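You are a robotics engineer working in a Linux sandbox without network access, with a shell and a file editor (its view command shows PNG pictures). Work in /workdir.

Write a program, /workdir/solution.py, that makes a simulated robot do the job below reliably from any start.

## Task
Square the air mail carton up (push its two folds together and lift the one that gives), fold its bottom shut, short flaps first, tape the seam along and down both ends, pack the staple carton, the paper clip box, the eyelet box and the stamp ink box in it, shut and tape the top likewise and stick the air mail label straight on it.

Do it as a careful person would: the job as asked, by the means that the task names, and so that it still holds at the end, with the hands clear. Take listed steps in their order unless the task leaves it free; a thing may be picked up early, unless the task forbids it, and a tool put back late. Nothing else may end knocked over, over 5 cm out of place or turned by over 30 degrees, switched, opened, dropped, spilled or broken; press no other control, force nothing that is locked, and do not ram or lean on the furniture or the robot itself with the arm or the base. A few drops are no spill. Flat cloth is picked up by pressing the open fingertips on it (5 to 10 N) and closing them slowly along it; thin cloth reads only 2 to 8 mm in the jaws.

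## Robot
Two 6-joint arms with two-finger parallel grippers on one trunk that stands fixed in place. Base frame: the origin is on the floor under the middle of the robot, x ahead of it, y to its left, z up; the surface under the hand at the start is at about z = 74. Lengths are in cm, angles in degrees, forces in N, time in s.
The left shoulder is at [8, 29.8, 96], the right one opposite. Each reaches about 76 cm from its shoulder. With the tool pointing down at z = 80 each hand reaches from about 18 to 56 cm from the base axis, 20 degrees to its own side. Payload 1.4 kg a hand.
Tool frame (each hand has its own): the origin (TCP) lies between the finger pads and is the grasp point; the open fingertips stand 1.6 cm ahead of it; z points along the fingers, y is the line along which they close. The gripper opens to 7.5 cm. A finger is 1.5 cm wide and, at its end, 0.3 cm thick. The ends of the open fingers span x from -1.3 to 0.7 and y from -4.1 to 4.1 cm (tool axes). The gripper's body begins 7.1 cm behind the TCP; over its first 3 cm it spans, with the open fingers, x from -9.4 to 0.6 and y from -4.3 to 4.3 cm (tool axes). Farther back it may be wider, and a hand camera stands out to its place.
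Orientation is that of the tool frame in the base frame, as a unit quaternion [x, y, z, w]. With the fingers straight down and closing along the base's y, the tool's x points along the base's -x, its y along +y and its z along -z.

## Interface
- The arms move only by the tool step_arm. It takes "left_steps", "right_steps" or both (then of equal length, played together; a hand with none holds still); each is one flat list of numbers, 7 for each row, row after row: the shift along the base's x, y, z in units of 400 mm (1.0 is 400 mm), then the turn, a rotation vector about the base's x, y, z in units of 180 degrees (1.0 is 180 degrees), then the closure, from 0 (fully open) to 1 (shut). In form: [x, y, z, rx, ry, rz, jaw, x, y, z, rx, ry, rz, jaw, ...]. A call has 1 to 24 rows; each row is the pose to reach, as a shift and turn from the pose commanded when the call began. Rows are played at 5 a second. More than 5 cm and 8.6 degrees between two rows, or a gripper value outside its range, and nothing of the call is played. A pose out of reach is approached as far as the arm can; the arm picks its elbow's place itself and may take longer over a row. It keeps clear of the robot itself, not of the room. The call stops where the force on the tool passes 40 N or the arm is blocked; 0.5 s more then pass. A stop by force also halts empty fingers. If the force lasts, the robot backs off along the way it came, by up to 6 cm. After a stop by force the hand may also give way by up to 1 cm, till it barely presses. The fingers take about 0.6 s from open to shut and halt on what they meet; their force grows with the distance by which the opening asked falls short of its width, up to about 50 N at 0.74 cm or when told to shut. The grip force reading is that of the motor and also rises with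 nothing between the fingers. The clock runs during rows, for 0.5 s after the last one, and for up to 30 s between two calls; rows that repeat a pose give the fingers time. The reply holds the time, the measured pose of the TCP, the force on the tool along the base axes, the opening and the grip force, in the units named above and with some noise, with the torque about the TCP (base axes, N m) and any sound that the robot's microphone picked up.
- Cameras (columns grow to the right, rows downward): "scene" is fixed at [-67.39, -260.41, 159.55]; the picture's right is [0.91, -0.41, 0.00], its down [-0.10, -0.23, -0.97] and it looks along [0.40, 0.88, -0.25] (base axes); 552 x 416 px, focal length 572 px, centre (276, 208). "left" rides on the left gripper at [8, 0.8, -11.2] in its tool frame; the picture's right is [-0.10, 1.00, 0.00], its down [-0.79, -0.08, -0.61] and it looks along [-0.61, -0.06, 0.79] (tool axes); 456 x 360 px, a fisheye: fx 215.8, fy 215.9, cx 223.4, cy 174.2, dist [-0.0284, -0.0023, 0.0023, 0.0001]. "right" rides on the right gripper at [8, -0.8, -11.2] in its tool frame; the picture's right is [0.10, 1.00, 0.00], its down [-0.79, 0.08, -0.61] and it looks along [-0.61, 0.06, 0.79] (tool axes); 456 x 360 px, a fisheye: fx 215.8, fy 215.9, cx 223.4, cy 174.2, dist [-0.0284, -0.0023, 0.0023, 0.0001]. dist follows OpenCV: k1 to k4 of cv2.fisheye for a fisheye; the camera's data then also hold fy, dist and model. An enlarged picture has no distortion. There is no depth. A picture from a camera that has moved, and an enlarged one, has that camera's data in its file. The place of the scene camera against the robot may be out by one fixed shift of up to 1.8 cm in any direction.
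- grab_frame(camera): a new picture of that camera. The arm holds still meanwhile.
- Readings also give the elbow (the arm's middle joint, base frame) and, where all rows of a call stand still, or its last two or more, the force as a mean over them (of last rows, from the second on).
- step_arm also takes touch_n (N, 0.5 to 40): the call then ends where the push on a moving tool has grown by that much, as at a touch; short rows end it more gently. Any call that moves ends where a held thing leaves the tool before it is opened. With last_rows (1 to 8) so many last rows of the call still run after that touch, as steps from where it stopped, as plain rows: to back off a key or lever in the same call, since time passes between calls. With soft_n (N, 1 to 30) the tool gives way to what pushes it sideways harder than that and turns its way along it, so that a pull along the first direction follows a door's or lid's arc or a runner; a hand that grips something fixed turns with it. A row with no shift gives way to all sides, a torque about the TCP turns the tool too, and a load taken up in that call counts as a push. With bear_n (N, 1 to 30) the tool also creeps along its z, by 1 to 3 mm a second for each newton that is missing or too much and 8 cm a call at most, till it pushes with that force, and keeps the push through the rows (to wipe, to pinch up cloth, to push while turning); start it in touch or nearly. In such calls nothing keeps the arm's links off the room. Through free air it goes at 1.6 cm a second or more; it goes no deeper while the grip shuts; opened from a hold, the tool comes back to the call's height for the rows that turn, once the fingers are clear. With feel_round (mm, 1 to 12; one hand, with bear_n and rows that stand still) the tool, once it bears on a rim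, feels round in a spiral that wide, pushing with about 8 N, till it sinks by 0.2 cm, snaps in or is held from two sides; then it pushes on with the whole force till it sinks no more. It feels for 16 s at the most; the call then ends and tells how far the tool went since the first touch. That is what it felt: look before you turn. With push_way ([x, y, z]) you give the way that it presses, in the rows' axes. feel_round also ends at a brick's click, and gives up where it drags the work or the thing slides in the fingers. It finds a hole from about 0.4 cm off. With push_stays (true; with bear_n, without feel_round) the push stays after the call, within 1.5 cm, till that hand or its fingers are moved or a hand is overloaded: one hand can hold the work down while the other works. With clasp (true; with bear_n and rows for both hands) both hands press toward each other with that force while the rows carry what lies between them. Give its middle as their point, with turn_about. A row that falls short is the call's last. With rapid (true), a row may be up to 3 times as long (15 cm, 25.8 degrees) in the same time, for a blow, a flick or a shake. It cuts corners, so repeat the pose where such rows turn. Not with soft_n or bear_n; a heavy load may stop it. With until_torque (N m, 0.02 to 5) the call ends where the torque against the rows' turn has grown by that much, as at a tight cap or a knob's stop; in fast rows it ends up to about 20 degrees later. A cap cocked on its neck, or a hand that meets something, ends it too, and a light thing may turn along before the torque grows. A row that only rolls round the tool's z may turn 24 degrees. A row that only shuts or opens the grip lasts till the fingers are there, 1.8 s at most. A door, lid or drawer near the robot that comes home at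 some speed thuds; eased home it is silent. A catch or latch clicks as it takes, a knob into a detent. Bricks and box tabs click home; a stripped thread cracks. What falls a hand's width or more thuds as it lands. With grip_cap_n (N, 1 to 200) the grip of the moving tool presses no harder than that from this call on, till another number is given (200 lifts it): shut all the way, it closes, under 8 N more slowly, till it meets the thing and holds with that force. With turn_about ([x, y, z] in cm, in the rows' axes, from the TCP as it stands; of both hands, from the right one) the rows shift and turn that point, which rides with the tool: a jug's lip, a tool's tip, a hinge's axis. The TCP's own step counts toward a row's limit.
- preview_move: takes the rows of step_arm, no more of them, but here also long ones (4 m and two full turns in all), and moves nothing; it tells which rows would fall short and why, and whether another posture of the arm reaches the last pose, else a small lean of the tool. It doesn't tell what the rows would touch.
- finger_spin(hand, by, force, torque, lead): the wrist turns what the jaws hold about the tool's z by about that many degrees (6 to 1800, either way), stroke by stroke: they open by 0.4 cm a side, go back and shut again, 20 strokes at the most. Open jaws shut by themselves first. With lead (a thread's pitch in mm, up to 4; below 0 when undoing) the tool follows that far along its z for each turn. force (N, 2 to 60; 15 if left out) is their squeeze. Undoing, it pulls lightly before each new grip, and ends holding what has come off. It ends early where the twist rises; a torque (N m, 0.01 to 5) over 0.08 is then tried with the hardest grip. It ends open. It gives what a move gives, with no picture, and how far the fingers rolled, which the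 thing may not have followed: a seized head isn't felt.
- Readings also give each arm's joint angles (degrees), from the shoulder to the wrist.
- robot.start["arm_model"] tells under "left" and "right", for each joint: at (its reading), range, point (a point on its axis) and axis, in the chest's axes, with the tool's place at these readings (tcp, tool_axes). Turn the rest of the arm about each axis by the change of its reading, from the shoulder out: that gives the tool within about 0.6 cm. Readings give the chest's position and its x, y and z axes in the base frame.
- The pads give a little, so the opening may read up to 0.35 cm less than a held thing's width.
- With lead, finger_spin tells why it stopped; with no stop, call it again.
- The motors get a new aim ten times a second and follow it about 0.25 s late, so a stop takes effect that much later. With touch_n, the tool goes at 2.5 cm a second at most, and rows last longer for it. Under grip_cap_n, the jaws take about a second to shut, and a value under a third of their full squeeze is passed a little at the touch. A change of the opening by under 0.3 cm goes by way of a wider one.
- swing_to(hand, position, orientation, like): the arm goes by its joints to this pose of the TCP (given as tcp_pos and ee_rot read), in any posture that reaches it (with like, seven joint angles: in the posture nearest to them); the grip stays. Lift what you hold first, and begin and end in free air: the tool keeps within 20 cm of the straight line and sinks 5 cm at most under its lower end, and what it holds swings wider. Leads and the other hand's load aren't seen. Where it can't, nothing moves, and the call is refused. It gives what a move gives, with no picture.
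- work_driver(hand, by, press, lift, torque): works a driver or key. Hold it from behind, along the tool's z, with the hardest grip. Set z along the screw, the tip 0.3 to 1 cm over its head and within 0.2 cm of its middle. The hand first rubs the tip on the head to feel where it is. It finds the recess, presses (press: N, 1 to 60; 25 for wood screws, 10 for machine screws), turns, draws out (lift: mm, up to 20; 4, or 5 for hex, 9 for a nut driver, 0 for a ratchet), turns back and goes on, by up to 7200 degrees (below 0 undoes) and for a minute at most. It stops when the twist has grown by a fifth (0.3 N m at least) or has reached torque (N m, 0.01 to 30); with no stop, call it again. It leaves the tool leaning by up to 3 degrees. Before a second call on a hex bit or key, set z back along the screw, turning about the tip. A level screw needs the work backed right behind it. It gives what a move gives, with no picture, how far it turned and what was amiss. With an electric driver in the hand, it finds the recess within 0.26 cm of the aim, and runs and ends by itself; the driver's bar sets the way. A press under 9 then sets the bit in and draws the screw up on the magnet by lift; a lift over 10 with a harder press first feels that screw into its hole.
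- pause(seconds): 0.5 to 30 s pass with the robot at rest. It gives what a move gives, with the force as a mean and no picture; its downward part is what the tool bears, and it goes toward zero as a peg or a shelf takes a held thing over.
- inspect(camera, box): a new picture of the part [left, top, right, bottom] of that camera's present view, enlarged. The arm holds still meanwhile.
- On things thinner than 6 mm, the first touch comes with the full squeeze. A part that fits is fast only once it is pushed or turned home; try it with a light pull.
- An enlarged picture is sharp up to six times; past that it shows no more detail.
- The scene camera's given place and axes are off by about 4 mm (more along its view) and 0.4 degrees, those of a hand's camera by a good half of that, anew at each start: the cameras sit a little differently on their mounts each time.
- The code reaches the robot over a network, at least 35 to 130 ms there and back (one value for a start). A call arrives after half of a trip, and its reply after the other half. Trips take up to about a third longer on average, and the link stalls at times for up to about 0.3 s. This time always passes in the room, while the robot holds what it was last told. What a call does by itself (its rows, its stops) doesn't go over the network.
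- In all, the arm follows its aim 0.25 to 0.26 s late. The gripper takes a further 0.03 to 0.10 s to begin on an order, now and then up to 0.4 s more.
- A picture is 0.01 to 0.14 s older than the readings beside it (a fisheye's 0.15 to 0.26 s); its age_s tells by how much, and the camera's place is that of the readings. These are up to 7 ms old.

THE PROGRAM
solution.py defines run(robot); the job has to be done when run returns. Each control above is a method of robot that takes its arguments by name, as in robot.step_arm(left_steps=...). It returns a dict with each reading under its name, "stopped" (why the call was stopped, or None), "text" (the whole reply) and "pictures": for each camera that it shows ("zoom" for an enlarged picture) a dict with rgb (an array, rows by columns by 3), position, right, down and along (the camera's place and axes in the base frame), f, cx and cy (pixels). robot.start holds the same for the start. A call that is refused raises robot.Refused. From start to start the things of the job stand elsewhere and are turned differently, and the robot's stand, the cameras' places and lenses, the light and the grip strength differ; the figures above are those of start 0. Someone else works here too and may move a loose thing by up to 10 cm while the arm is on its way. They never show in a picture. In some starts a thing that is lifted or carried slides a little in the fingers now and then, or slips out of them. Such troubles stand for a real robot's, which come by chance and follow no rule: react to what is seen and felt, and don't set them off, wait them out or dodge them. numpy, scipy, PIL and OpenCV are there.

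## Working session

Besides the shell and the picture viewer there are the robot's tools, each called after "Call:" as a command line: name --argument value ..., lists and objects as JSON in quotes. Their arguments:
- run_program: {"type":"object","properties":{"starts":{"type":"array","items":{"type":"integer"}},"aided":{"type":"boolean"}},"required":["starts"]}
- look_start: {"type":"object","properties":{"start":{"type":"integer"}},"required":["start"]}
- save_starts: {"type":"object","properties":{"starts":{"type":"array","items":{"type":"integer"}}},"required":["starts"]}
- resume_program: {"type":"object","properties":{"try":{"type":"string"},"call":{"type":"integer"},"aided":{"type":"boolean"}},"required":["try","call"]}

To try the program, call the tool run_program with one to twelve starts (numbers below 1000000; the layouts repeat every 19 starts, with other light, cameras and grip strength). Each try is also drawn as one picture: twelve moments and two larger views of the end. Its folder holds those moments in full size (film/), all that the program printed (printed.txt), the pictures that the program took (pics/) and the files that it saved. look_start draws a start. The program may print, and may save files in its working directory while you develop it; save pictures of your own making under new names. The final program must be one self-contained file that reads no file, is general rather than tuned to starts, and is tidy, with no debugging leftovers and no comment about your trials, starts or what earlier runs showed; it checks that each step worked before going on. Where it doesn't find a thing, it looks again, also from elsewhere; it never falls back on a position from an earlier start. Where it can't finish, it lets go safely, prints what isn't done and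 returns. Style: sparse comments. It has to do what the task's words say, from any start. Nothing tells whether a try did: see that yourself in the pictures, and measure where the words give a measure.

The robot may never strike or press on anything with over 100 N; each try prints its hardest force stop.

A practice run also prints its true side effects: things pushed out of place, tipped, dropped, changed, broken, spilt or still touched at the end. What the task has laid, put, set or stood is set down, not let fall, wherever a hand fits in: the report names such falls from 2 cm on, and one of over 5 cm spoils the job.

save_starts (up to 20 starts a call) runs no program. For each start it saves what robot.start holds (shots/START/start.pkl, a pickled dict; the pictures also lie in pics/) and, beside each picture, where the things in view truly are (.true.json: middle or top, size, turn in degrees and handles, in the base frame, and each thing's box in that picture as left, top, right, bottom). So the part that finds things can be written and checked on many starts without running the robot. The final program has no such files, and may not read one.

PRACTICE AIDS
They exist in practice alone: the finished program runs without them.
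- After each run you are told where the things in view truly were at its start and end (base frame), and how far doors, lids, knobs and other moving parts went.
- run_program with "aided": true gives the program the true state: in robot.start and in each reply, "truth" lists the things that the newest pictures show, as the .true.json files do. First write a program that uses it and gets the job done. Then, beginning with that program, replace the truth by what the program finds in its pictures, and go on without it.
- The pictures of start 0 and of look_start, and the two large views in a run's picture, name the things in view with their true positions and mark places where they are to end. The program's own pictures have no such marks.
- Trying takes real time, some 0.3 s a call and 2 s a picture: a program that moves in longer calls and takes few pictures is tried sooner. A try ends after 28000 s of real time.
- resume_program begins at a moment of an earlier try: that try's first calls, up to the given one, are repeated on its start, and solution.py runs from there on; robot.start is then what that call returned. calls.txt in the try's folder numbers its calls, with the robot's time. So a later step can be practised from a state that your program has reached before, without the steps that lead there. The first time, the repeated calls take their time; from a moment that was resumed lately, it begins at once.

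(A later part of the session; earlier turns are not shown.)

```bash
cd /workdir; cat src/f_carry.py
```

```text
# ---------------------------------------------------------------- carrying the tape gun and the boxes

GUN_BALLS = np.vstack([beads((-28, 3.15, 0), (-17, 3.15, 0), 1.5, 5), beads((-4, 2, 0), (-0.5, 0.3, 0), 2.4, 2),
                       [(*(ROLL + 3.1 * flat(a)), 2.6) for a in range(0, 360, 45)]])
GUN_MIDDLE, GUN_WEIGHT, HANDLE = vec(-12, 4.5, 0), 4.5, 2.2
FORWARD = [Pose((-22.6, 3.15, height), down(0, lean)) for lean, height in ((0, -0.5), (-8, 0.3), (10, -0.7))]
BACKWARD = Pose((-19.4, 3.15, -0.7), down(180))
HILT, NOSE, HANDY = vec(-24.8, 3.15, -0.6), vec(1.2, 0, -2.9), vec(40, 32, TABLE)

# In the carton: the box's place along and across the seam and its tilt; the hand's lean and its place along the box.
SLOTS = {"staple carton": (2.3, 1.2, 1, -1, 2.3), "paper clip box": (-6.0, 1.8, 8.5, 31, 0.2),
         "eyelet box": (-6.4, -3.8, -19, 34, 0.2), "stamp ink box": (1.4, -4.2, -18, -5, 0.9)}


def way_up(pose, balls, rise):
    """From the table up into the air, out from under the robot's beam first where that is needed."""
    out = max(0, 17.5 - (placed(pose, balls) @ (1, 0, 0, -1)).min()) * X
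    return [pose.shifted(by) for by in ([0.3 * Z, out + 0.3 * Z] if out[0] else []) + [out + rise * Z]]


def holds(bench, hand, width):
    return abs(bench.arms.width(hand) - width) < 1


def take_up(bench, hand, name, grip, balls, weight, rise, width, **squeeze):
    """Grips the thing under the hand and lifts it; says whether it has come along."""
    arms, at = bench.arms, bench.things[name].pose @ grip
    wide, balls = arms.opening[hand], placed(grip.inv(), balls)
    if not (arms.go(hand, at.shifted(2.5 * Z), speed=14) or arms.go(hand, at, speed=4, hold=1)):
        arms.grip(hand, 0, **squeeze)
        if holds(bench, hand, width):
            bench.room.held[hand], arms.load[hand] = balls, (weight[0] * Z, grip.inv() @ weight[1])
            arms.wait(0.5)
            stopped = arms.go(hand, way_up(at, balls, rise), speed=9)
            if holds(bench, hand, width):
                if not stopped:
                    bench.carried[name], bench.grips[hand] = bench.things.pop(name), grip
                    return True
                arms.go(hand, at, speed=8)
    let_go(bench, hand, wide)
    arms.go(hand, at.shifted(rise * Z))
    return False


def let_go(bench, hand, opening):
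    arms = bench.arms
    bench.room.held[hand], arms.load[hand], arms.point[hand] = NOTHING, (np.zeros(3), TIP), TIP
    arms.go(hand, arms.want[hand])
    arms.grip(hand, opening, grip_cap_n=200)


def set_down(bench, hand, name, pose, grip, rise, width, opening):
    """Carries the held thing to the pose and leaves it there; says whether it stayed in the hand so long."""
    arms, end = bench.arms, pose @ grip
    *low, high = way_up(end, bench.room.held[hand], rise)
    bench.room.travel(**{hand: high}, speed=15, spin=30)
    kept = holds(bench, hand, width)
    if kept:
        arms.go(hand, (low[-1] if low else end).shifted(2 * Z), speed=12)
        arms.go(hand, low[::-1] + [end], speed=4, hold=1)
    let_go(bench, hand, opening)
    if kept:
        arms.shift(hand, rise * Z)
    bench.things[name] = bench.carried.pop(name).at(pose)
    return kept


def gun_body(gun):
    """The gun's balls, and its weight with the place of its middle."""
    side = OVER if overturned(gun) else Pose()
    return placed(side, GUN_BALLS), (GUN_WEIGHT, side @ GUN_MIDDLE)


def gun_grip(bench, grips, poses):
    """The easiest of the grips for the gun at all these poses."""
    return bench.room.easiest("right", grips, lambda grip: [(pose @ grip).shifted(z * Z) for pose in poses for z in (0, 10)],
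                              but=("gun", "carton", "table"), opening=5.5, enough=2.2)


def take_gun(bench, grips, goals=()):
    """Picks the gun up; returns the grip, or None if it has been moved or has not come along."""
    def grip():
        return gun_grip(bench, grips, [bench.things["gun"].pose, *goals])[0]

    if bench.hover("gun", lambda: {"right": (bench.things["gun"].pose @ grip()).shifted(10 * Z)}, 5.5):
        chosen, bench.gun_home = grip(), bench.gun_home or bench.things["gun"].pose
        if take_up(bench, "right", "gun", chosen, *gun_body(bench.things["gun"]), 11, HANDLE):
            return chosen
    return None


def lay_gun(bench, goal, grip):
    """Sets the held gun down and says whether it is then seen to lie at the goal."""
    if not (set_down(bench, "right", "gun", goal, grip, 11, HANDLE, 5.5) and bench.see("gun", bench.views(["right"]))):
        bench.seek("gun")
    return goal.near(bench.things["gun"].pose, 2.5, 10)


def reared(pose, share):
    return pose.turned(pose.R[:, 1], 55 * share, pose @ NOSE)


def turning_ways(pose):
    """The hand's ways with the handle's end: up till the gun, reared on its nose, lies along the fingers; round; down."""
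    rise = [Pose(reared(pose, share) @ HILT, pose.R @ down(0, 35 * share)) for share in np.linspace(0, 1, 6)]
    rolls = np.linspace(0, -180, 5) * np.sign(joints("right", rise[-1])[0][5])
    return (rise, [rise[-1].shifted(5 * Z) @ Pose(R=rot(Z, roll)) for roll in rolls],
            [at.shifted(0.8 * Z) @ Pose(R=rot(Z, 180)) for at in rise[::-1]])


def turning_room(bench, pose):
    obstacles = bench.room.obstacles(("gun", "table"))
    balls = placed(pose, np.vstack([GUN_BALLS, placed(OVER, GUN_BALLS)]))
    if (room := min(clear_of(balls, obstacles) - 1, *balls[:, :2].min(axis=0) - (bench.near, bench.right_end))) < 0:
        return room
    rise, roll, sink = turning_ways(pose)
    return min(room, bench.room.ease("right", [rise[0], *roll[::2], sink[-1]], obstacles, 5.5))


def turning_place(bench):
    places = lattice(np.arange(bench.near + 9, 52, 2), np.arange(-22, bench.right_end + 8, -2), range(20, 130, 8))
    return max((Pose((x, y, GUN_HEIGHT), rot(Z, yaw)) @ Pose(-ROLL) for x, y, yaw in places),
               key=lambda pose: turning_room(bench, pose))


def turn_gun_over(bench):
    """Rears the gun up in a loose grip, rolls it round in a firm one and lowers it on its other side."""
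    arms = bench.arms

    def squeeze(force):
        arms.grip("right", 0, grip_cap_n=force)
        return holds(bench, "right", HANDLE)

    if not bench.hover("gun", lambda: {"right": turning_ways(bench.things["gun"].pose)[0][0].shifted(10 * Z)}, 5.5):
        return
    pose = bench.things["gun"].pose
    rise, roll, sink = turning_ways(pose)
    if not arms.go("right", rise[0], speed=8, hold=1) and squeeze(10):
        if not arms.go("right", rise, speed=8, hold=1) and squeeze(200):
            arms.load["right"] = (GUN_WEIGHT * Z, rise[-1].inv() @ reared(pose, 1) @ OVER @ GUN_MIDDLE)
            arms.go("right", roll + sink[:1], speed=5, spin=30, hold=1)
            if squeeze(10):
                arms.load["right"] = (np.zeros(3), TIP)
                arms.go("right", sink, speed=8, hold=1)
    let_go(bench, "right", 5.5)
    arms.shift("right", -10 * arms.want["right"].R[:, 2])
    bench.seek("gun")


def right_gun(bench):
    """Turns the gun back if it lies overturned, where there is room for that."""
    for _ in range(6):
        if not overturned(bench.things["gun"]):
            return
        pose, place = bench.things["gun"].pose, turning_place(bench)
        if pose.near(place, 2.5, 10) or turning_room(bench, pose) > 1.5:
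            turn_gun_over(bench)
        elif grip := take_gun(bench, FORWARD + [BACKWARD], [place]):
            lay_gun(bench, place, grip)
    raise Failed("the tape gun could not be turned the right way up")


def move_gun(bench, goal):
    """Takes the gun to the goal, by way of its parking place where no grip serves both ends."""
    grips = FORWARD + [BACKWARD]
    for _ in range(7):
        right_gun(bench)
        pose = bench.things["gun"].pose
        stop = goal if pose.near(bench.gun_park, 3, 12) or gun_grip(bench, grips, [pose, goal])[1] > 0.3 else bench.gun_park
        if (grip := take_gun(bench, grips, [stop])) and lay_gun(bench, stop, grip) and stop is goal:
            if not overturned(bench.things["gun"]):
                return
    raise Failed("the tape gun could not be moved")


def draw_gun(bench):
    """Picks the gun up the way round that taping needs."""
    for _ in range(5):
        right_gun(bench)
        pose = bench.things["gun"].pose
        if not pose.near(bench.gun_park, 3, 12) and gun_grip(bench, [BACKWARD], [pose])[1] < 1:
            move_gun(bench, bench.gun_park)
        if take_gun(bench, [BACKWARD]):
            return
    raise Failed("the tape gun could not be picked up")


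def parking_place(bench):
    """A place aside for the gun, turned so far that it can be gripped from either end."""
    best, lane = (None, -np.inf), work_room(bench, "right")
    obstacles = bench.room.obstacles(("gun", "carton", "table"))
    places = lattice(np.arange(bench.near + 6, 50, 2), np.arange(-30, bench.right_end + 8, -2), range(25, 75, 6))
    costs = 0.02 * np.linalg.norm(places[:, :2] - (36, -38), axis=1)
    for (x, y, yaw), cost in zip(places[np.argsort(costs)], np.sort(costs)):
        pose = Pose((x, y, GUN_HEIGHT), rot(Z, yaw)) @ Pose(-ROLL)
        balls = placed(pose, GUN_BALLS)
        score = min(clear_of(balls, obstacles), apart(balls, lane) + 0.5, margin("right", pose @ BACKWARD) / 8, 2.5)
        if "carton" in bench.things:
            score = min(score, clear_of(balls, bench.things["carton"].boxes()))
        if score - cost > best[1]:
            score = min(score, gun_grip(bench, [BACKWARD], [pose])[1], gun_grip(bench, FORWARD[:1], [pose])[1])
            best = max(best, (pose, score - cost), key=lambda pair: pair[1])
    return best[0]


def box_opening(thing):
    return min(OPEN, thing.shape[1] + 2.8)


def box_balls(thing):
    length, width, height = thing.shape
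    return beads((-length / 3, 0, height / 2), (length / 3, 0, height / 2), width / 2, 3)


def seek_boxes(bench, name):
    """Looks for the box, and at the others, which it may have struck."""
    views = bench.seek(name)
    for other in BOXES.keys() & bench.things.keys() - {name}:
        bench.see(other, views, yaws=range(-90, 90, 15))


def box_grips(thing, lean, along, skew=0, tilt=0):
    """A grip across the box from either end."""
    height = max(thing.shape[2] - 1.7, 0.8) + 0.06 * abs(tilt)
    return [Pose(R=rot(Z, end)) @ tip(vec(along, 0, height), down(skew, lean) @ rot(X, tilt)) for end in (0, 180)]


def easiest_grip(bench, name, thing, grips):
    low = (name, "table") + ("carton",) * int(bench.things["carton"].shape[0] < 45)
    return bench.room.easiest("left", grips, lambda grip: [(thing.pose @ grip).shifted(z * Z) for z in (0.3, 7)],
                              but=low, opening=box_opening(thing), enough=1.8, also=[BERTH])


def packing_grip(bench, name, thing):
    return easiest_grip(bench, name, thing, box_grips(thing, *SLOTS[name][3:]))


def any_grip(bench, name, thing):
    """The most upright grip that has room, and that room."""
    slants = itertools.product((0, 15, -15, 30, 40, 48), (0, 15, -15), (0, 8, -8))
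    return easiest_grip(bench, name, thing, [
        grip for lean, skew, tilt in sorted(slants, key=lambda slant: np.abs(slant) @ (1, 1.5, 4))
        for grip in box_grips(thing, lean, (1.9 - thing.shape[0] / 2) * (lean > 30), skew, tilt)])


def take_box(bench, name, choose):
    """Picks the box up with the grip that is chosen for it; returns that grip, or None if the box has not come along."""
    def grip():
        return choose(bench, name, bench.things[name])

    if not bench.hover(name, lambda: {"left": (bench.things[name].pose @ grip()[0]).shifted(7 * Z)},
                       box_opening(bench.things[name])) or on_edge(bench.things[name]) or leans(bench.things[name]):
        return None
    (chosen, ease), (_, width, height), balls = grip(), bench.things[name].shape, box_balls(bench.things[name])
    if ease > 0.3 and take_up(bench, "left", name, chosen, balls, (1.0, height / 2 * Z), 7, width, grip_cap_n=25):
        return chosen
    seek_boxes(bench, name)
    return None


def hooking(bench, name):
    """Where the fingertips catch behind a far box, and where they pull it."""
    thing = bench.things[name]
    pull = unit(HANDY - thing.pose.p)
    behind = np.min(thing.shape[:2] / 2 / (np.abs(pull @ thing.pose.R)[:2] + 1e-6)) + 0.6
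    return thing.pose.p + (thing.shape[2] - 0.6) * Z - behind * pull, 10 * pull


def sliding(bench, name):
    """Where the fingertips press on a box that lies too near something else, and where they pull it."""
    thing, obstacles = bench.things[name], bench.room.obstacles((name, "table"))

    def merit(pull):
        rooms = [clear_of(placed(thing.pose.shifted(t * pull), box_balls(thing)), obstacles) for t in (0.3, 0.65, 1)]
        end = thing.pose.p + pull
        return np.minimum(rooms, (1, 2, 4.5)).sum() - 0.2 * np.linalg.norm(end - HANDY) + min(end[0] - bench.near - 5, 0)

    return thing.pose @ (thing.shape[2] * Z), max((7 * flat(angle) for angle in range(0, 360, 20)), key=merit)


def tipping(bench, name):
    """Where the fingertips press on a box that stands on edge, and where they pull it over."""
    pose, height = bench.things[name].pose, bench.things[name].shape[2]
    obstacles = bench.room.obstacles((name, "table"))
    pull = max((pose.R[:, 1], -pose.R[:, 1]), key=lambda pull: pull @ unit(HANDY - pose.p)
               + min(clear_of(beads(pose.p + 4 * pull, pose.p + (height + 1) * pull, 2, 2), obstacles), 3))
    return pose.p + height * Z + 0.6 * pull, height * (0.9 * pull - 0.3 * Z)


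def drag_box(bench, name, way, opening=0.0, press=2.0):
    arms = bench.arms

    def stroke():
        top, pull = way(bench, name)
        points = [top + 6 * Z, top, top + pull]
        leans = [facing("left", heading(top - (6, 30, 0)), pitch, 0, roll)
                 for roll in (0, 70, -70) for pitch in (75, 60, 50, 42)[opening > 0:]]
        leans += [facing("left", 0, pitch, 0, roll) for pitch in (100, 110, 120) for roll in (-45, 45, -80, 80)]
        R = bench.room.easiest("left", leans, lambda R: [tip(p, R) for p in points], (name,), opening, 2, [BERTH])[0]
        return [tip(p, R) for p in points]

    if not bench.hover(name, lambda: {"left": stroke()[0]}, opening):
        return
    (_, top, end), thing = stroke(), bench.things[name]
    pull = (end.p - top.p) * (1, 1, 0)
    if not arms.go("left", [top, (top, -(press + 0.5) * Z)], speed=6, hold=1):
        arms.go("left", (end, 2 * unit(pull) - press * Z), speed=5)
    arms.go("left", [arms.want["left"].shifted(-0.7 * unit(pull)), arms.want["left"].shifted(7 * Z - unit(pull))])
    bench.things[name] = thing.sides[0].at(grounded(thing.pose).shifted(0.9 * pull))
    seek_boxes(bench, name)


def readiness(bench, name, thing):
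    """Over 1 where the box is out of the carton's way and can be gripped as it is to be packed."""
    return min(thing.pose.p[1] - 27, clear_of(work_room(bench, "left"), thing.boxes()), packing_grip(bench, name, thing)[1])


def free_spot(bench, name, grip):
    thing, best = bench.carried[name], (None, -np.inf)
    others = [bench.things[other].pose.p for other in BOXES if other in bench.things] + [vec(0, 0, 0)]
    spots = lattice(np.arange(max(bench.near + 5, 27), 56, 2), np.arange(31, bench.left_end - 6, 2), (TABLE,))
    costs = 0.3 * np.maximum(11 - cdist(spots, others).min(axis=1), 0) + 0.01 * np.linalg.norm(spots - (46, 34, TABLE), axis=1)
    for spot, cost in zip(spots[np.argsort(costs)], np.sort(costs)):
        if 1.8 - cost > best[1]:
            there = thing.at(Pose(spot, rot(Z, heading(spot - (6, 30, 0)) - heading(grip.R[:, 1]) + 90)))
            score = min(readiness(bench, name, there), easiest_grip(bench, name, there, [grip])[1], 1.8)
            best = max(best, (there.pose, score - cost), key=lambda pair: pair[1])
    return best[0]


def put_aside(bench, name, grip):
    thing = bench.carried[name]
    if not (set_down(bench, "left", name, free_spot(bench, name, grip), grip, 7, thing.shape[1], box_opening(thing))
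            and bench.see(name, bench.views(["left"]))):
        seek_boxes(bench, name)


def stage_box(bench, name, ready):
    """Moves the box till it lies so that ready() gives over 1 for it."""
    for _ in range(10):
        thing = bench.things[name]
        if on_edge(thing):
            drag_box(bench, name, tipping)
        elif not perched(thing) and ready(thing) > 1:
            return
        elif not leans(thing) and any_grip(bench, name, thing)[1] >= 1:
            if grip := take_box(bench, name, any_grip):
                put_aside(bench, name, grip)
        elif thing.pose.p[0] < 55 or perched(thing):
            drag_box(bench, name, sliding, press=4.5)
        else:
            drag_box(bench, name, hooking, opening=2.5)
    raise Failed(f"the {name} could not be brought within reach")


def choose_spots(bench):
    """Draws the places for opening the carton and for working on it away from the label feeder as far as need be."""
    feeder, far = np.concatenate([bench.room.fixed["feeder"], bench.things["label"].boxes()]), bench.spot[0]

    def tried(place):
        y, flat_x, flat_y = place
        bench.spot, bench.flat_spot = vec(far, y, TABLE), vec(flat_x, flat_y, TABLE)
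        rooms = [min(clear_of(balls, feeder), 2.7) for balls in np.split(work_room(bench, "right"), 5)]
        overhang = max(bench.near + 13 - flat_x, 0)
        return sum(rooms) - 0.3 * (y + overhang + max(flat_y - 3, 0)) + 0.15 * flat_x - 0.05 * flat_y

    depths = [x for x in far - np.arange(7) if x == far or x >= max(bench.near + 11, 36)]
    tried(max(lattice((2, 3, 4), depths, range(-2, 7)), key=tried))


def make_room(bench):
    choose_spots(bench)
    bench.room.travel(**HOME)
    bench.gun_park = parking_place(bench)
    move_gun(bench, bench.gun_park)
    bench.room.travel(right=HOME["right"])
    for name in sorted(BOXES, key=lambda name: bench.things[name].pose.p[0]):
        stage_box(bench, name, lambda thing: readiness(bench, name, thing))
```

```bash
cd /workdir; cat src/c_room.py
```

```text
# ---------------------------------------------------------------- keeping clear of things

def beads(a, b, radius, count):
    return np.column_stack([np.linspace(a, b, count), np.full(count, radius)])


def placed(pose, balls):
    return np.column_stack([pose @ balls[:, :3], balls[:, 3]])


@functools.cache
def hand_balls(hand, opening):
    """The gripper as balls (x, y, z, radius) in the tool frame; the first six are its camera."""
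    balls = [[(8.5, 0.8 * SIDE[hand], -11.9, 1.9)], beads((0, 0, -11.9), (6, 0.8 * SIDE[hand], -11.9), 0.9, 5),
             beads((-4.4, 0, -10), (-4.4, 0, -17), 3.1, 3)]
    for side in (-1, 0, 1):
        balls.append(beads((-7.8, 2.7 * side, -8.3), (-0.9, 2.7 * side, -8.3), 2.0, 3))
    for side in (-1, 1):
        for z, flare, thick, count in ((1.3, -0.9, 0.3, 2), (0, -1.9, 0.5, 2), (-1.5, -3.1, 0.7, 3), (-3, -4.9, 1.4, 4),
                                       (-4.4, -7.5, 2.1, 4), (-6, -9.3, 3.2, 4)):
            y, r = side * (opening + thick) / 2, max(thick / 2, 0.3)
            balls.append(beads((0.65 - r, y, z), (flare + r, y, z), r, count))
    return np.vstack(balls)


def arm_balls(hand, pose, opening=0.0):
    """The upper arm (six balls), forearm, wrist and gripper as balls in the base frame."""
    _, (_, shoulder, elbow, knuckle, wrist, _), axes = chain(hand, joints(hand, pose)[0])
    bend = knuckle - rot(axes[2], FORE_BEND) @ unit(knuckle - elbow) * 24.5
    return np.vstack([beads(shoulder, elbow, 4.2, 6), beads(bend, knuckle, 3.8, 8),
                      beads(wrist, wrist + 5 * axes[4], 3.5, 3), placed(pose, hand_balls(hand, round(opening, 1)))])


def apart(a, b):
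    return (cdist(a[:, :3], b[:, :3]) - a[:, None, 3] - b[:, 3]).min()


def clear_of(balls, boxes):
    half = np.linalg.norm(boxes[:, :, :3], axis=1)
    out = np.abs((balls[:, :3] - boxes[:, None, :, 3]) @ (boxes[:, :, :3] / half[:, None])) - half[:, None]
    return (np.linalg.norm(np.maximum(out, 0), axis=2) + np.minimum(out.max(axis=2), 0) - balls[:, 3]).min()


def by_joints(hand, poses, count):
    """So many poses, evenly spread along the joints' straight way through the given ones."""
    q = np.array([joints(hand, pose)[0] for pose in poses])
    along = np.cumsum([0, *np.abs(np.diff(q, axis=0) * (1, 1, 1, 0.7, 0.6, 0.4)).max(axis=1) + 1e-6])
    marks = np.linspace(0, along[-1], count + 1)[1:]
    return [chain(hand, row)[0] for row in np.column_stack([np.interp(marks, along, column) for column in q.T])]


def facing(hand, yaw, pitch, swing=0.0, roll=0.0):
    """Tool axes: pitched down from the yaw, swung toward the other hand, and rolled."""
    return rot(Z, yaw) @ rot(Y, pitch) @ rot(Z, -SIDE[hand] * swing) @ frame(X, -Z) @ rot(Z, SIDE[hand] * roll)


def stance(hand, x, y, z, yaw, pitch, swing=0.0, roll=0.0):
    """A pose given for the left hand, mirrored for the right."""
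    return Pose((x, SIDE[hand] * y, z), facing(hand, SIDE[hand] * yaw, pitch, swing, roll))


def leaning(yaw, lean, roll=0.0):
    """Tool axes for a hand whose body leans toward the yaw."""
    return down(yaw + 180, lean) @ rot(Z, roll)


HOME = {h: stance(h, 30, 36, 101, 0, 78) for h in HANDS}
FIXTURES = np.array([box((2, 0, 81.5), (28, 90, 7)), box((-7, 0, 110), (14, 14, 50))])
BERTH = box((2, 0, 81.5), (30, 92, 9))
NOTHING = np.zeros((0, 4))


class Room:
    """What stands about, and how the hands get past it."""

    def __init__(self, arms):
        self.arms, self.things = arms, {}
        self.held, self.halfway = {h: NOTHING for h in HANDS}, dict(HOME)
        self.fixed = {"table": [box((50, 0, 78), (64, 200, 8))], "walls": [box((56, 0, 95), (2, 200, 60), LEANING)]}

    def obstacles(self, but=()):
        boxes = {**self.fixed, **{name: thing.boxes() for name, thing in self.things.items()}}
        return np.concatenate([FIXTURES] + [boxes[name] for name in boxes if name not in but])

    def balls(self, hand, pose, opening=None):
        opening = self.arms.opening[hand] if opening is None else opening
        return np.vstack([arm_balls(hand, pose, opening), placed(pose, self.held[hand])])

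    def gap(self, hand, pose, obstacles, opening=None):
        balls = self.balls(hand, pose, opening)
        return min(clear_of(balls[6:], obstacles), apart(balls[17:], balls[:6]) - 1)

    def ease(self, hand, path, obstacles, opening=None):
        """The least room that the hand has on this path: to things in cm, to its joints' stops in 8 degrees."""
        poses = [w[0] if isinstance(w, tuple) else w for w in path]
        least = min(margin(hand, pose) for pose in poses) / 8
        return least if least < 0 else min(least, *(self.gap(hand, pose, obstacles, opening) for pose in poses))

    def easiest(self, hand, options, path, but=(), opening=None, enough=2.5, also=()):
        """The first option whose path has room enough, or else the one with most, and its room."""
        obstacles, best = np.array([*self.obstacles(but), *also]), (None, -np.inf)
        for option in options:
            ease = self.ease(hand, path(option), obstacles, opening)
            if ease > best[1] + 0.05:
                best = option, ease
            if ease >= enough:
                break
        return best

    def ways(self, hand, goal, opening, slack):
        """Ways to the goal that keep clear of the room, the simplest first."""
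        start, obstacles = self.arms.want[hand], self.obstacles()
        ends = [(pose, self.gap(hand, pose, obstacles, opening) - 0.3, margin(hand, pose)) for pose in (start, goal)]
        least = min(8, ends[0][2] - 1, ends[1][2] - 1) - 3 * slack

        def free(pose):
            wanted = min(3.0, *(gap + 0.25 * pose.gap(end)[0] for end, gap, _ in ends)) - slack
            return margin(hand, pose) > least and self.gap(hand, pose, obstacles, opening) > wanted

        def offs(pose):
            near = [pose.shifted(by) for by in (7 * Z, 13 * Z, -7 * pose.R[:, 2], 8 * SIDE[hand] * Y + 5 * Z)]
            return [[]] + [[off] for off in near if all(free(p) for p in by_joints(hand, [pose, off], 3))]

        pairs = [(a, b) for a in offs(start) for b in offs(goal)]
        vias = sorted((a + middle + b for a, b in pairs for middle in ([], [self.halfway[hand]])), key=len)
        dice = np.random.default_rng(0)
        between = (joints(hand, start)[0] + joints(hand, goal)[0]) / 2
        for k in range(len(vias) + 150):
            if k >= len(vias):
                a, b = pairs[dice.integers(len(pairs))]
                q = np.clip(between + dice.normal((0, -15, 0, -10, 0, 0), (25, 15, 20, 25, 25, 30)), *LIMITS.T)
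                vias.append(a + [chain(hand, q)[0]] + b)
            if all(free(pose) for pose in vias[k]):
                way = by_joints(hand, [start] + vias[k] + [goal], 20)
                if all(free(way[i]) for i in np.argsort(np.arange(20) * 7 % 20)):
                    yield way

    def travel(self, left=None, right=None, opening=None, **options):
        """Takes the hands to these poses through free air, by another way if they are stopped."""
        goals = {h: goal for h, goal in zip(HANDS, (left, right)) if goal is not None}
        asked = opening if isinstance(opening, dict) else {h: opening for h in goals}
        for skip in range(3):
            moves = next(filter(None, (self.route(goals, asked, skip, slack) for slack in (0, 0.8, 1.6, 2.4))), None)
            if not moves:
                raise Failed("there is no free way for the hands")
            if not any(self.arms.move(**paths, opening=asked, **options) for paths in moves):
                for h in goals:
                    if self.arms.astray(h) and not len(self.held[h]):
                        self.arms.regain(h)
                return
        raise Failed("the hands are held up on their way")

    def route(self, goals, asked, skip, slack):
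        """The moves, of both hands at once or of one after the other, that keep the arms apart."""
        arms = self.arms
        wide = {h: max(arms.opening[h], asked.get(h) or 0) for h in HANDS}
        finders = {h: itertools.islice(self.ways(h, goals[h], wide[h], slack), skip, None) if h in goals
                   else iter([[arms.want[h]]]) for h in HANDS}
        first = {h: self.balls(h, arms.want[h], wide[h]) for h in HANDS}
        last = {h: self.balls(h, goals.get(h, arms.want[h]), wide[h]) for h in HANDS}
        wanted = min(2.5, apart(*first.values()) - 0.3, apart(*last.values()) - 0.3) - slack / 2
        found = {h: [] for h in HANDS}
        for _ in range(12):
            for h in HANDS:
                found[h] += [(way, [self.balls(h, p, wide[h]) for p in way]) for way in itertools.islice(finders[h], 1)]
            for (way_l, balls_l), (way_r, balls_r) in itertools.product(found["left"], found["right"]):
                left, right = {"left": way_l}, {"right": way_r}
                for moves, pairs in (
                        ([left | right], zip(balls_l, balls_r)),
                        ([left, right], [(b, first["right"]) for b in balls_l] + [(last["left"], b) for b in balls_r]),
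                        ([right, left], [(first["left"], b) for b in balls_r] + [(b, last["right"]) for b in balls_l])):
                    if (len(moves) > 1 or len(goals) > 1) and all(apart(a, b) > wanted for a, b in pairs):
                        return [paths for paths in moves if paths.keys() <= goals.keys()]
        return None
```

```bash
cd /workdir; cat dev/dry.py | head -80; cat src/e_bench.py; cat src/y_run.py src/zz_main.py
```

```text
"""Geometry dry run: perfect arms, vision stubbed. Prints the tightest spots of each step.  dry.py last layouts..."""
import os,sys
os.makedirs('/tmp/dry_start%d'%os.getpid(),exist_ok=True); os.chdir('/tmp/dry_start%d'%os.getpid())
exec(open('/workdir/dev/sv.py').read()); exec(compile(open('/workdir/src/z_dev.py').read(),'z_dev','exec'))
from scipy.spatial.transform import Rotation as Ro
class Fake:
    class Refused(Exception): pass
    def __init__(s,start): s.start=start; s.s=dict(start,text='',stopped=None); s.n=0; s.t=0; s.pics=0
    def step_arm(s,**k):
        for h in HANDS:
            if h+'_steps' in k:
                r=np.array(k[h+'_steps']).reshape(-1,7); n=len(r); assert n<=24
                s.s[h+'_gripper_width']=7.5*(1-r[-1,6]) or HELD[h]
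        s.t+=n/5+.6; s.n+=1
        return dict(s.s)
    def pause(s,seconds): s.t+=seconds; s.n+=1; return dict(s.s)
HELD={'left':4.0,'right':2.0}
worst={}
SNAPS.clear()
def dry_move(self,left=None,right=None,**k):
    who=caller().split(':')[0] if not os.environ.get('LINES') else caller()
    trav='travel' in (sys._getframe(1).f_code.co_name,sys._getframe(2).f_code.co_name)
    start=dict(self.want); why=_move(self,left,right,**k); b=BENCH[0]
    paths={h:[w[0] if isinstance(w,tuple) else w for w in (p if isinstance(p,list) else [p])] for h,p in zip(HANDS,(left,right)) if p is not None}
    if trav: paths={h:p[-1:] for h,p in paths.items()}
    obs={**b.room.fixed,**{n:t.boxes() for n,t in b.things.items() if n!='carton'},'robot':FIXTURES}
    def note(what,v,lim):
        if v<lim: worst[who,what]=min(worst.get((who,what),99),v)
    for i in range(max(map(len,paths.values()))):
        now={h:paths[h][min(i,len(paths[h])-1)] if h in paths else self.want[h] for h in HANDS}
        balls={h:b.room.balls(h,now[h]) for h in HANDS}
        note('arms',apart(*balls.values()),1.5)
        for h in paths:
            if 'carton' in b.things and not who.startswith('put_in'): note(h[0]+'-armcarton',clear_of(balls[h][6:26],b.things['carton'].boxes()),.8)
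            note(h[0]+'-margin',margin(h,now[h]),float(os.environ.get('M',10)))
            for n,o in obs.items():
                if who.split(':')[0] in ('take_up','let_go','put_in','drag_box','set_down','open_flat','slide_flat') and (n=='table' or n in b.things and np.linalg.norm(b.things[n].pose@((-21,3,0) if n=='gun' else (0,0,0))-now[h].p)<6 or who.startswith('drag') and n in BOXES): continue
                note(h[0]+'-'+n.split()[0],clear_of(balls[h][6:],np.array(o)),1.5)
    return why
Arms.move=dry_move
Arms.pose=lambda s,h: s.want[h] if hasattr(s,'want') else s.flaws[h].true(s.read(h))
Bench.see,Bench.seek=_see,_seek
class FakeFit:
    trust = 1
    sure=True; share=1.0
def locate(thing,spread,views,*a):
    f=FakeFit(); f.thing=thing
    n=sum(len(v.outline(thing.colours,thing.boxes())[0]) for v in views)
    g=sys._getframe(1)
    while g.f_code.co_name in ('see','seek','hover','<genexpr>'): g=g.f_back
    if n<(60 if len(thing.colours)==12 else 25): worst[g.f_code.co_name,'sees']=min(worst.get((g.f_code.co_name,'sees'),999),n)
    return f
def view(s,h,held=NOTHING):
    r=s.arms.robot; r.t+=.1; r.n+=1; r.pics=getattr(r,'pics',0)+1
    v=copy.copy([w for w in V if w.hand==h][0]); tool=s.arms.want[h]; v.pose=tool@s.mounts[h]
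    v.balls=np.vstack([placed(tool,hand_balls(h,round(s.arms.opening[h],1))[6:]+(0,0,0,.6)),np.vstack([arm_balls(OTHER[h],s.arms.want[OTHER[h]],s.arms.opening[OTHER[h]]),held])+(0,0,0,1)])
    return v
Eyes.view=view
holds=lambda bench,hand,width: True
sits_well=lambda *a: True
probed=lambda *a: [0]
def check_flaps(bench,pair):
    bench.look_from(LOOKOUTS[0]); return flaps(bench,pair)
_n=[0]
def in_carton(*a):
    _n[0]+=1; return _n[0]%2==0
seat_in_hand=lambda b: BACKWARD
def taped(b):
    b.look_from(LOOKOUTS[0]); return True
class Fit:
    sure=True; share=1.; count=1
    def __init__(s,t,*a): s.thing=t[0]
_tp=taping_place
def taping_place(b):
    p=_tp(b); INFO.append('tape'+fmt((*p.p[:2],heading(p.R[:,0])),0)); return p
_lp=label_plan
def label_plan(b):
    r=_lp(b); g,_,lid=r; INFO.append('label skew %.0f pitch %.0f hd %.0f'%(np.degrees(np.arcsin(g.R[1,2])),np.degrees(np.arcsin(abs(g.R[0,1]))),heading(lid.R[:,0]))); return r
INFO=[]
if os.path.exists('/workdir/dev/dry_patch.py'): exec(open('/workdir/dev/dry_patch.py').read())


# ---------------------------------------------------------------- keeping track of the things

SURVEY = ((28, 36, 102, 0, 80), (38, 34, 107, 0, 60), (31, 20, 104, -52, 68), (37, 33, 90, -1, 50, 48, 12),
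          (41, 16, 89, -3, 86, -7, 105), (40, 14, 90, 16, 35, 12, 81), (36, 18, 87, -23, 101, 19, -103),
          (34, 15, 98, -5, 26, 41, -96))
LOOKOUTS = ((29, 32, 101, -27, 72), (28, 36, 102, 0, 80), (38, 34, 107, 0, 60), (27, 22, 105, -45, 62))
LYING = np.column_stack([Y, Z, X])
ON_TABLE = (3, 3, 0, 0, 0, 10)
GUN_HEIGHT, LABEL_HEIGHT = TABLE + 2.9, TABLE + 7.5


def mottle(views, points):
    """How much the colour changes along a row of points."""
    total = 0.0
    for view in views:
        red, _, blue = view.read(view.rgb, view.pixels(points)[None])[0].T
        total += np.abs(np.diff((red - blue)[view.shows(points)])).sum()
    return total


class Bench:
    """The arms, the eyes and what is known of the table."""

    def __init__(self, robot):
        self.arms = Arms(robot)
        self.room, self.eyes = Room(self.arms), Eyes(self.arms)
        self.things, self.carried, self.grips = self.room.things, {}, {}
        self.near = self.left_end = self.right_end = self.spot = self.flat_spot = self.gun_home = self.gun_park = None

    def views(self, hands=HANDS, hiding=HANDS):
        held = np.vstack([NOTHING] + [placed(self.arms.pose(h), self.room.held[h]) for h in hiding])
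        return [self.eyes.view(h, held) for h in hands]

    def look_from(self, place, hands=HANDS):
        hands = [h for h in hands if not len(self.room.held[h])]
        self.room.travel(**{h: stance(h, *place) for h in hands}, opening=0, hold=1)
        return self.views(hands)

    def survey(self):
        """Finds the things and, from how they look out of many postures, the arms' flaws."""
        wanted = {"gun": (GUN.at(Pose((50, -20, GUN_HEIGHT))), range(-180, 180, 12)),
                  "label": (LABEL.at(Pose((55, -25, LABEL_HEIGHT))), range(-80, 81, 10)),
                  "poster": (POSTER.at(Pose((60, 0, TABLE))), range(-30, 31, 10)),
                  **{name: (small_box(name).at(Pose((45, 20, TABLE))), range(0, 180, 20)) for name in BOXES}}
        for places, enough in ((SURVEY, 1), (LOOKOUTS[::-1] + SURVEY[3:], 0.93), (SURVEY, 0.85)):
            views = [view for place in places for view in self.look_from(place)]
            carton = find(FLAT_CARTON.at(Pose((42, 14, TABLE + 7.38), LYING)), ON_TABLE, views[:6], 40, range(-90, 90, 10),
                          step=2.5, doubt=np.diag(np.tile((0.6, 0.6, 0.6, 2, 2, 2), 6) ** 2)).thing
            carton = self.eyes.calibrate([carton], [ON_TABLE], views, (40, 30, 20, 14, 9, 6)).thing
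            views = [self.eyes.righted(view) for view in views]
            bottom, top = (mottle(views, carton.pose @ lattice(np.linspace(-23, 9, 80), (-6.2,), (z,))) for z in (-4.3, 4.3))
            if top > bottom:
                carton = carton.at(carton.pose.turned(Z, 180, carton.pose @ (-7, 0, 0)))
            found = {"carton": carton}
            for name, (thing, yaws) in wanted.items():
                found[name] = find(thing, ON_TABLE, views[:8], 55, yaws).thing
            fit = self.eyes.calibrate(list(found.values()), [ON_TABLE] * len(found), views, (12, 9, 6, 4, 3))
            if fit.trust >= enough:
                self.things.update(zip(found, fit.things))
                return self.map_table([self.eyes.righted(view) for view in views[:8]])
        raise Failed("not all things were found")

    def map_table(self, views):
        xs, ys = np.arange(8.0, 50), np.arange(-85.0, 86)
        rows = [lattice((x,), ys, (TABLE,)) for x in xs]
        seen = np.array([np.max([v.shows(row) * v.read(v.masks["table"], v.pixels(row)[None])[0] for v in views], axis=0)
                         for row in rows])
        first = np.argmax(seen[:, np.abs(ys) < 55].mean(axis=1) > 0.45)
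        ends = ys[seen[first + 3:first + 15].mean(axis=0) > 0.5]
        self.near, self.right_end, self.left_end = xs[first], ends[0], ends[-1]
        self.room.fixed = {"table": [box((self.near + 37, 0, TABLE - 2), (76, 180, 4))],
                           "walls": [box((self.near + 76, 0, 100), (2, 180, 80)),
                                     box((50, self.left_end + 1, 100), (120, 2, 80))],
                           "feeder": FEEDER.at(self.things["label"].pose).boxes(),
                           "stand": POSTER_STAND.at(self.things["poster"].pose).boxes()}
        self.room.halfway["left"] = HOME["left"].shifted(max(self.near - 20, 0) * X)
        foot = self.things["poster"].pose @ lattice((0,), np.linspace(-21, 21, 43), (0,))
        far = foot[np.abs(foot[:, 1]) < 13, 0].min(initial=99)
        self.spot = vec(min(max(42, self.near + 13), far - 14.5), 2, TABLE)

    def see(self, name, views, spread=ON_TABLE, radius=13, yaws=range(-45, 46, 15)):
        """Whether the views show the thing where it should be or round about; notes its place."""
        fit = locate(self.things[name], spread, views, radius, yaws)
        if fit.sure:
            self.things[name] = fit.thing
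        return fit.sure

    def seek(self, name, spread=ON_TABLE, others=()):
        """Looks for the thing, as it should be or in one of these other states, from one lookout after the other."""
        views, states = [], [self.things[name], *others]
        if name == "gun":
            states = [side.at(states[0].pose) for side in (GUN, OVERTURNED)]
        for place, enough in zip(LOOKOUTS, (1, 0.97, 0.92, 0.85)):
            views += self.look_from(place)
            for reach in [(13, range(-45, 46, 15)), (55, range(-180, 180, 15))][:1 + (place != LOOKOUTS[0])]:
                fit = max((locate(state, spread, views, *reach) for state in states), key=lambda fit: fit.share)
                if fit.trust >= enough:
                    self.things[name] = fit.thing
                    return views
        raise Failed(f"the {name} is not to be seen")

    def hover(self, name, plan, opening, spread=ON_TABLE):
        """Takes the hands to the poses that plan() gives for the thing; says whether it is still where it was."""
        before, goals = self.things[name], plan()
        self.room.travel(**goals, opening=opening, hold=1)
        views = self.views(HANDS if name == "carton" else goals)
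        if not (self.see(name, views, spread) and before.pose.near(self.things[name].pose, 1.5, 5)):
            self.seek(name, spread)
        if not before.pose.near(self.things[name].pose, 2.5, 8) or overturned(before) != overturned(self.things[name]):
            return False
        goals = plan()
        if not all(goal.near(self.arms.want[h], 2.5, 10) for h, goal in goals.items()):
            self.room.travel(**goals, opening=opening)
        return True

    def follow(self, name, plan, opening, spread=ON_TABLE):
        """Hovers over the thing, wherever it has been moved to."""
        if not any(self.hover(name, plan, opening, spread) for _ in range(4)):
            raise Failed(f"the {name} does not stay where it is seen")

    def both(self, path, **options):
        return self.arms.move(**{h: path(h) for h in HANDS}, **options)


# ---------------------------------------------------------------- the job

def put_gun_back(bench):
    if bench.gun_home:
        move_gun(bench, bench.gun_home)
    bench.room.travel(**HOME)


def put_held_back(bench):
    for name, thing in list(bench.carried.items()):
        hand, width = ("right", HANDLE) if name == "gun" else ("left", thing.shape[1])
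        set_down(bench, hand, name, thing.pose, bench.grips[hand], 11, width, min(width + 3, OPEN))


STEPS = (("find the things", Bench.survey), ("make room", make_room), ("square the carton up", square_up),
         ("turn its bottom up", stand_on_top), ("fold the bottom shut", fold_shut), ("tape the bottom", tape_shut),
         ("stand the carton on its bottom", stand_on_bottom), ("pack the boxes", pack_boxes), ("fold the top shut", fold_shut),
         ("tape the top", tape_shut), ("stick the label on", stick_label), ("put the tape gun back", put_gun_back))


def run(robot):
    bench = Bench(robot)
    for done, (_, step) in enumerate(STEPS):
        try:
            step(bench)
        except Exception as trouble:
            print(f"Stopped: {trouble}. Not done: " + ", ".join(words for words, _ in STEPS[done:]) + ".")
            for tidy in (put_held_back, put_gun_back):
                    tidy(bench)
            return
    print("The carton is packed, taped and labelled.")
```

```bash
cd /workdir; grep -l "meet the robot's body\|near the robot's body" runs/06[4-9]_start*/*.txt | head -20; grep -h "meet the robot's body\|near the robot's body" runs/06[4-9]_start*/*.txt | cut -c1-200 | head -20; ls runs/069_start225; sed -n 1,45p runs/071_start224/log.txt | cut -c1-180
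```

```text
calls.txt
film
film.png
pics
printed.txt
solution.py
[1] ~survey:7 | l (28.3 35.9 100.4) e(-0.2 -0.1 -0.0) F(2 1 0) w0.0 | r (28.4 -35.9 100.7) e(-0.1 0.1 0.2) F(2 0 1) w0.0  
[4] ~survey:7 | l (38.9 34.2 105.6) e(-0.0 0.2 -0.1) F(-2 0 -2) w0.0 | r (38.8 -34.0 105.6) e(-0.2 0.0 -0.1) F(-2 0 -1) w0.0  
[7] ~survey:7 | l (31.6 19.4 102.6) e(0.1 -0.0 0.0) F(1 -0 1) w0.0 | r (31.4 -19.4 102.6) e(-0.1 -0.0 0.0) F(1 -0 0) w0.0  
[10] ~survey:7 | l (37.8 31.8 89.3) e(-0.0 0.0 -0.1) F(0 0 0) w0.0 | r (37.7 -31.7 89.3) e(-0.1 0.0 0.0) F(-0 -0 1) w0.0  
[14] ~survey:7 | l (41.1 16.0 87.4) e(-0.0 -0.0 0.0) F(0 0 0) w0.0 | r (41.0 -16.1 87.3) e(-0.1 -0.1 -0.1) F(-1 -1 0) w0.0  
[17] ~survey:7 | l (41.3 13.8 88.9) e(-0.0 -0.0 -0.2) F(2 -1 -0) w0.0 | r (41.3 -14.0 89.0) e(-0.0 -0.2 -0.1) F(2 1 -1) w0.0  
[21] ~survey:7 | l (35.7 17.9 85.5) e(0.1 0.1 0.1) F(-0 1 1) w0.0 | r (35.6 -17.9 85.5) e(0.0 -0.1 0.0) F(-2 -0 -0) w0.0  
[24] ~survey:7 | l (35.1 14.1 97.5) e(-0.0 0.1 0.1) F(2 -1 0) w0.0 | r (35.1 -14.0 97.4) e(0.0 0.0 0.0) F(2 -0 -1) w0.0  
[29] ~run:3 | l (30.5 36.1 99.3) e(0.0 0.1 -0.2) F(-1 -0 -1) w0.0 | r (30.5 -36.1 99.3) e(-0.0 -0.1 -0.2) F(-1 1 -1) w0.0  
PLACE (40.2 -31.3 76.9) 52.0 1.12
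[30] logged:1 | r (37.9 -31.5 84.8) e(0.2 -0.2 0.0) F(-1 0 -0) w5.5  
[31] SEE gun (60.2 -34.3 76.9) hd 1  0.60/78 ERR(-0.1 -0.1 -0.0)(-0.0 -0.0 -0.4)
[32] logged:1 | r (37.7 -31.4 77.3) e(-0.1 -0.0 -0.0) F(-1 0 1) w5.5  
[33] logged:1 | r (37.7 -31.4 74.8) e(-0.1 -0.0 0.0) F(0 -0 0) w5.5  
[34] logged:1 | r (37.6 -31.3 74.7) e(-0.2 0.0 -0.1) F(-0 -1 2) w2.2  
[36] logged:1 | r (37.8 -31.5 85.7) e(-0.0 -0.1 -0.1) F(-1 -0 -5) w2.2  
[37] logged:1 | r (23.9 -46.9 85.7) e(-0.0 0.1 -0.1) F(2 -0 -3) w2.2  
[38] logged:1 | r (24.0 -46.9 76.8) e(-0.0 0.1 0.0) F(1 -1 -3) w2.2  
[39] logged:1 | r (23.9 -46.8 74.8) e(-0.1 0.2 -0.0) F(-0 0 -4) w2.2  
[40] logged:1 | r (23.8 -47.0 74.7) e(-0.2 0.0 -0.1) F(0 -0 -1) w2.2  
[41] logged:1 | r (23.8 -47.0 74.7) e(-0.2 0.0 -0.1) F(0 -0 -0) w5.5  
[42] logged:1 | r (23.8 -47.0 85.6) e(-0.1 -0.0 -0.2) F(-0 0 -1) w5.5  
[43] SEE gun (39.9 -30.8 76.9) hd 52  0.68/81 ERR(-0.6 0.0 0.0)(-0.0 0.0 0.5)
[44] logged:1 | r (22.6 -48.5 84.8) e(0.1 -0.1 0.1) F(2 0 -1) w5.5  
[45] SEE gun (40.1 -31.2 76.9) hd 52  0.66/72 ERR(-0.5 -0.3 0.0)(-0.0 0.0 0.1)
[46] logged:1 | r (22.1 -48.7 74.6) e(-0.4 -0.0 -0.1) F(0 1 0) w5.5  
   GUN turn_gun_over:12 {'centre': [27.6, -38.8, 76.9], 'yaw': 52.0, 'tilt': 0} ('up', '(40.1 -31.2 76.9)', 52) grip 0
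[47] logged:1 | r (22.1 -48.6 74.5) e(-0.3 0.0 -0.2) F(0 0 1) w2.2  
[48] logged:1 | r (30.6 -38.2 94.8) e(-0.4 -0.4 -0.6) F(0 1 -4) w2.2  
   GUN turn_gun_over:13 {'centre': [33.1, -31.8, 87.8], 'yaw': 52.0, 'tilt': 57} ('up', '(40.1 -31.2 76.9)', 52) grip 10
[49] logged:1 | r (30.6 -38.2 94.8) e(-0.4 -0.4 -0.6) F(0 -1 -4) w2.2  
[51] logged:1 | r (30.6 -37.7 96.0) e(-0.2 0.2 0.0) F(-0 0 -3) w2.2  
   GUN turn_gun_over:15 {'centre': [34.4, -34.9, 87.7], 'yaw': 53.0, 'tilt': 124} ('up', '(40.1 -31.2 76.9)', 52) grip 53
[52] logged:1 | r (30.6 -37.6 96.1) e(-0.2 0.3 0.1) F(1 -1 -2) w2.2  
   [53] STOP stopped in row 14 (right hand): the held thing left the tool; the commanded pose is now the measured one
[54] logged:1 | r (24.1 -46.0 85.0) e(0.0 0.0 0.0) F(-0 -0 -1) w0.0  
   GUN turn_gun_over:18 {'centre': [26.5, -38.8, 76.7], 'yaw': 42.0, 'tilt': 176} ('up', '(40.1 -31.2 76.9)', 52) grip 14
[55] logged:1 | r (24.1 -46.0 85.0) e(0.0 0.0 0.0) F(-0 0 -1) w0.0  
   GUN let_go:3 {'centre': [26.5, -38.8, 76.7], 'yaw': 42.0, 'tilt': 176} ('up', '(40.1 -31.2 76.9)', 52) grip 14
[56] logged:1 | r (24.2 -46.0 85.1) e(0.1 -0.0 0.1) F(-0 0 -1) w5.5  
[57] logged:1 | r (22.8 -47.9 94.8) e(0.1 0.2 0.1) F(-1 1 -1) w5.5  
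   GUN turn_gun_over:20 {'centre': [26.5, -38.8, 76.7], 'yaw': 42.0, 'tilt': 176} ('up', '(40.1 -31.2 76.9)', 52) grip 0
[58] logged:1 | l (29.6 31.3 99.4) e(-0.0 -0.4 -0.1) F(1 0 1) w0.0 | r (29.9 -31.8 99.6) e(0.3 -0.1 0.1) F(0 -1 1) w0.0  
[60] logged:1 | l (29.6 31.4 99.4) e(-0.0 -0.2 -0.1) F(1 -0 -1) w0.0  
[62] logged:1 | r (29.9 -31.7 99.7) e(0.2 -0.0 0.1) F(2 0 0) w0.0  
```

```bash
cd /workdir; sed -n 80,140p dev/dry.py; cat dev/dry_patch.py; cat dry.sh; cat dev/sv.py | head -30
```

```text
if os.path.exists('/workdir/dev/dry_patch.py'): exec(open('/workdir/dev/dry_patch.py').read())
exec(open('/workdir/dev/synth.py').read())
for k in map(int,sys.argv[2:]):
    A,E,V,d,F=load2(k%19); bot=Fake(d['start']); b=BENCH[0]=Bench(bot); worst.clear(); INFO.clear(); t0=time.process_time()
    for n,(p,s) in F.items(): b.things[n]=(FLAT_CARTON if n=='carton' else KINDS[n]).at(p)
    if k>=100:
        T,tv=synth(k,F); b.things.update(T); f_=lambda p:'%.0f,%.0f,%.0f'%(*p.p[:2],heading(p.R[:,0]))
        INFO.append('\n    near %d cy %d cart %s gun %s lab %s post %s boxes %s\n   '%(tv.near,tv.cy,f_(flat_middle(b)),f_(T['gun'].pose@Pose((-14.25,5.3,0))),f_(T['label'].pose),f_(T['poster'].pose),' '.join(f_(T[n].pose) for n in BOXES)))
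    b.map_table([tv] if k>=100 else V[:8]); b.arms.want=dict(HOME); msg=''
    try:
        for words,step in STEPS[1:int(sys.argv[1])+1]: step(b)
    except Failed as e: msg='FAILED %s: %s @%s'%(words,e,[f.name for f in traceback.extract_tb(e.__traceback__)][2:])
    pickle.dump((dict(worst),msg),open('/tmp/dry_%d.pkl'%k,'wb'))
    if b.gun_park is None: print(k,*INFO,msg); continue
    print(k,'spot %.0f %.0f flat %.0f %.0f'%(*b.spot[:2],*b.flat_spot[:2]),'park',fmt((b.gun_park@ROLL)[:2],0),round(heading(b.gun_park.R[:,0])),'t=%.0f n=%d pics=%d cpu=%.0f'%(bot.t,bot.n,bot.pics,time.process_time()-t0),*INFO,msg)
    by={}
    if os.environ.get('FROM'): [worst.pop(k) for k in list(worst) if k[0].split(':')[0] in ('open_flat','slide_flat','fold_short','fold_long') and 'arm' in k[1] or k[0] in ('let_go','take_label','dab')]
    for (who,what),v in worst.items(): by.setdefault(who,[]).append('%s %.1f'%(what,v))
    if by: print('    '+'; '.join(w+': '+', '.join(v) for w,v in by.items()),flush=True)
if os.environ.get('TURN'):
    def probe_turn(b):
        choose_spots(b); b.gun_park = parking_place(b); flatc=b.things['carton']
        for c in (flatc, CARTON.at(Pose((*b.spot[:2], 79.2), rot(Z, 140)), [90] * 9)):
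            b.things['carton']=c; t=time.process_time(); p=turning_place(b)
            INFO.append('turn %s room %.1f park %.1f home %.1f (%.1fs)'%(fmt((*(p@ROLL)[:2],heading(p.R[:,0])),0),turning_room(b,p),turning_room(b,b.gun_park),turning_room(b,b.things['gun'].pose),time.process_time()-t))
    STEPS=(STEPS[0],('turn',probe_turn))
#!/bin/bash
cd /workdir; export OMP_NUM_THREADS=1 OPENBLAS_NUM_THREADS=1
python3 dev/dry.py $1 $(seq 0 9) > /tmp/a.txt 2>&1 & python3 dev/dry.py $1 $(seq 10 18) > /tmp/b.txt 2>&1; wait; cat /tmp/a.txt /tmp/b.txt
import sys,glob,pickle,time
for f in sorted(glob.glob('/workdir/src/[a-y]*.py')): exec(compile(open(f).read(),f,'exec'))
np.set_printoptions(precision=2,suppress=True,linewidth=220)
def true_things(T):
    out={}
    t=T['inside']; y=t['yaw']
    R=np.column_stack([flat(y+180),Z,flat(y+90)])
    out['carton']=CARTON.at(Pose(vec(*t['top'][:2],74.38+7)+4.5*flat(y+90),R),[T['left wall']['now']]+[0]*8)
    t=T['blue tape gun']; R=rot(Z,t['yaw']); out['gun']=GUN.at(Pose(vec(*t['centre'])+R@vec(14.25,-5.3,0),R))
    t=T['air mail label']; out['label']=LABEL.at(Pose(t['centre'],rot(Z,t['yaw']+90)))
    for n in BOXES:
        if n in T: t=T[n]; out[n]=small_box(n).at(Pose((*t['centre'][:2],74),rot(Z,t['yaw'])))
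    return out
class Bot:
    def __init__(s,start): s.start=start
def load(k):
    d=pickle.load(open(glob.glob('/workdir/runs/04[34]_start%d/survey.pkl'%(k+19))[0],'rb'))
    A=Arms(Bot(d['start'])); E=Eyes(A); views=[]
    for v in d['views']:
        pic=dict(v['pic']); pic['rgb']=cv2.imdecode(pic['rgb'],1); h=v['hand']
        w=View(pic,E.casts[h]); w.hand,w.tool,w.others,w.fingers=h,w.pose@E.mounts[h].inv(),v['others'],v['fingers']
        views.append(E.righted(w))
    return A,E,views,d
def draw(v,things,reach=4,k=2):
    im=cv2.resize(v.rgb.astype(np.uint8)[:,:,::-1],None,fx=k,fy=k,interpolation=cv2.INTER_CUBIC)
    for t in things:
        w,l,P,o=v.outline(t.colours,t.boxes(),4)
        if not len(w): continue
        e=v.edges(t.colours[w],P,o,reach)
        for p,x in zip(v.pixels(P),e): cv2.circle(im,tuple(int(a) for a in ((p+.5)*k-.5)*16),16,(0,255,0) if abs(x)<1.2 else (255,0,255) if np.isnan(x) else (0,0,255) if x>99 else (0,255,255),-1,cv2.LINE_AA,4)
```

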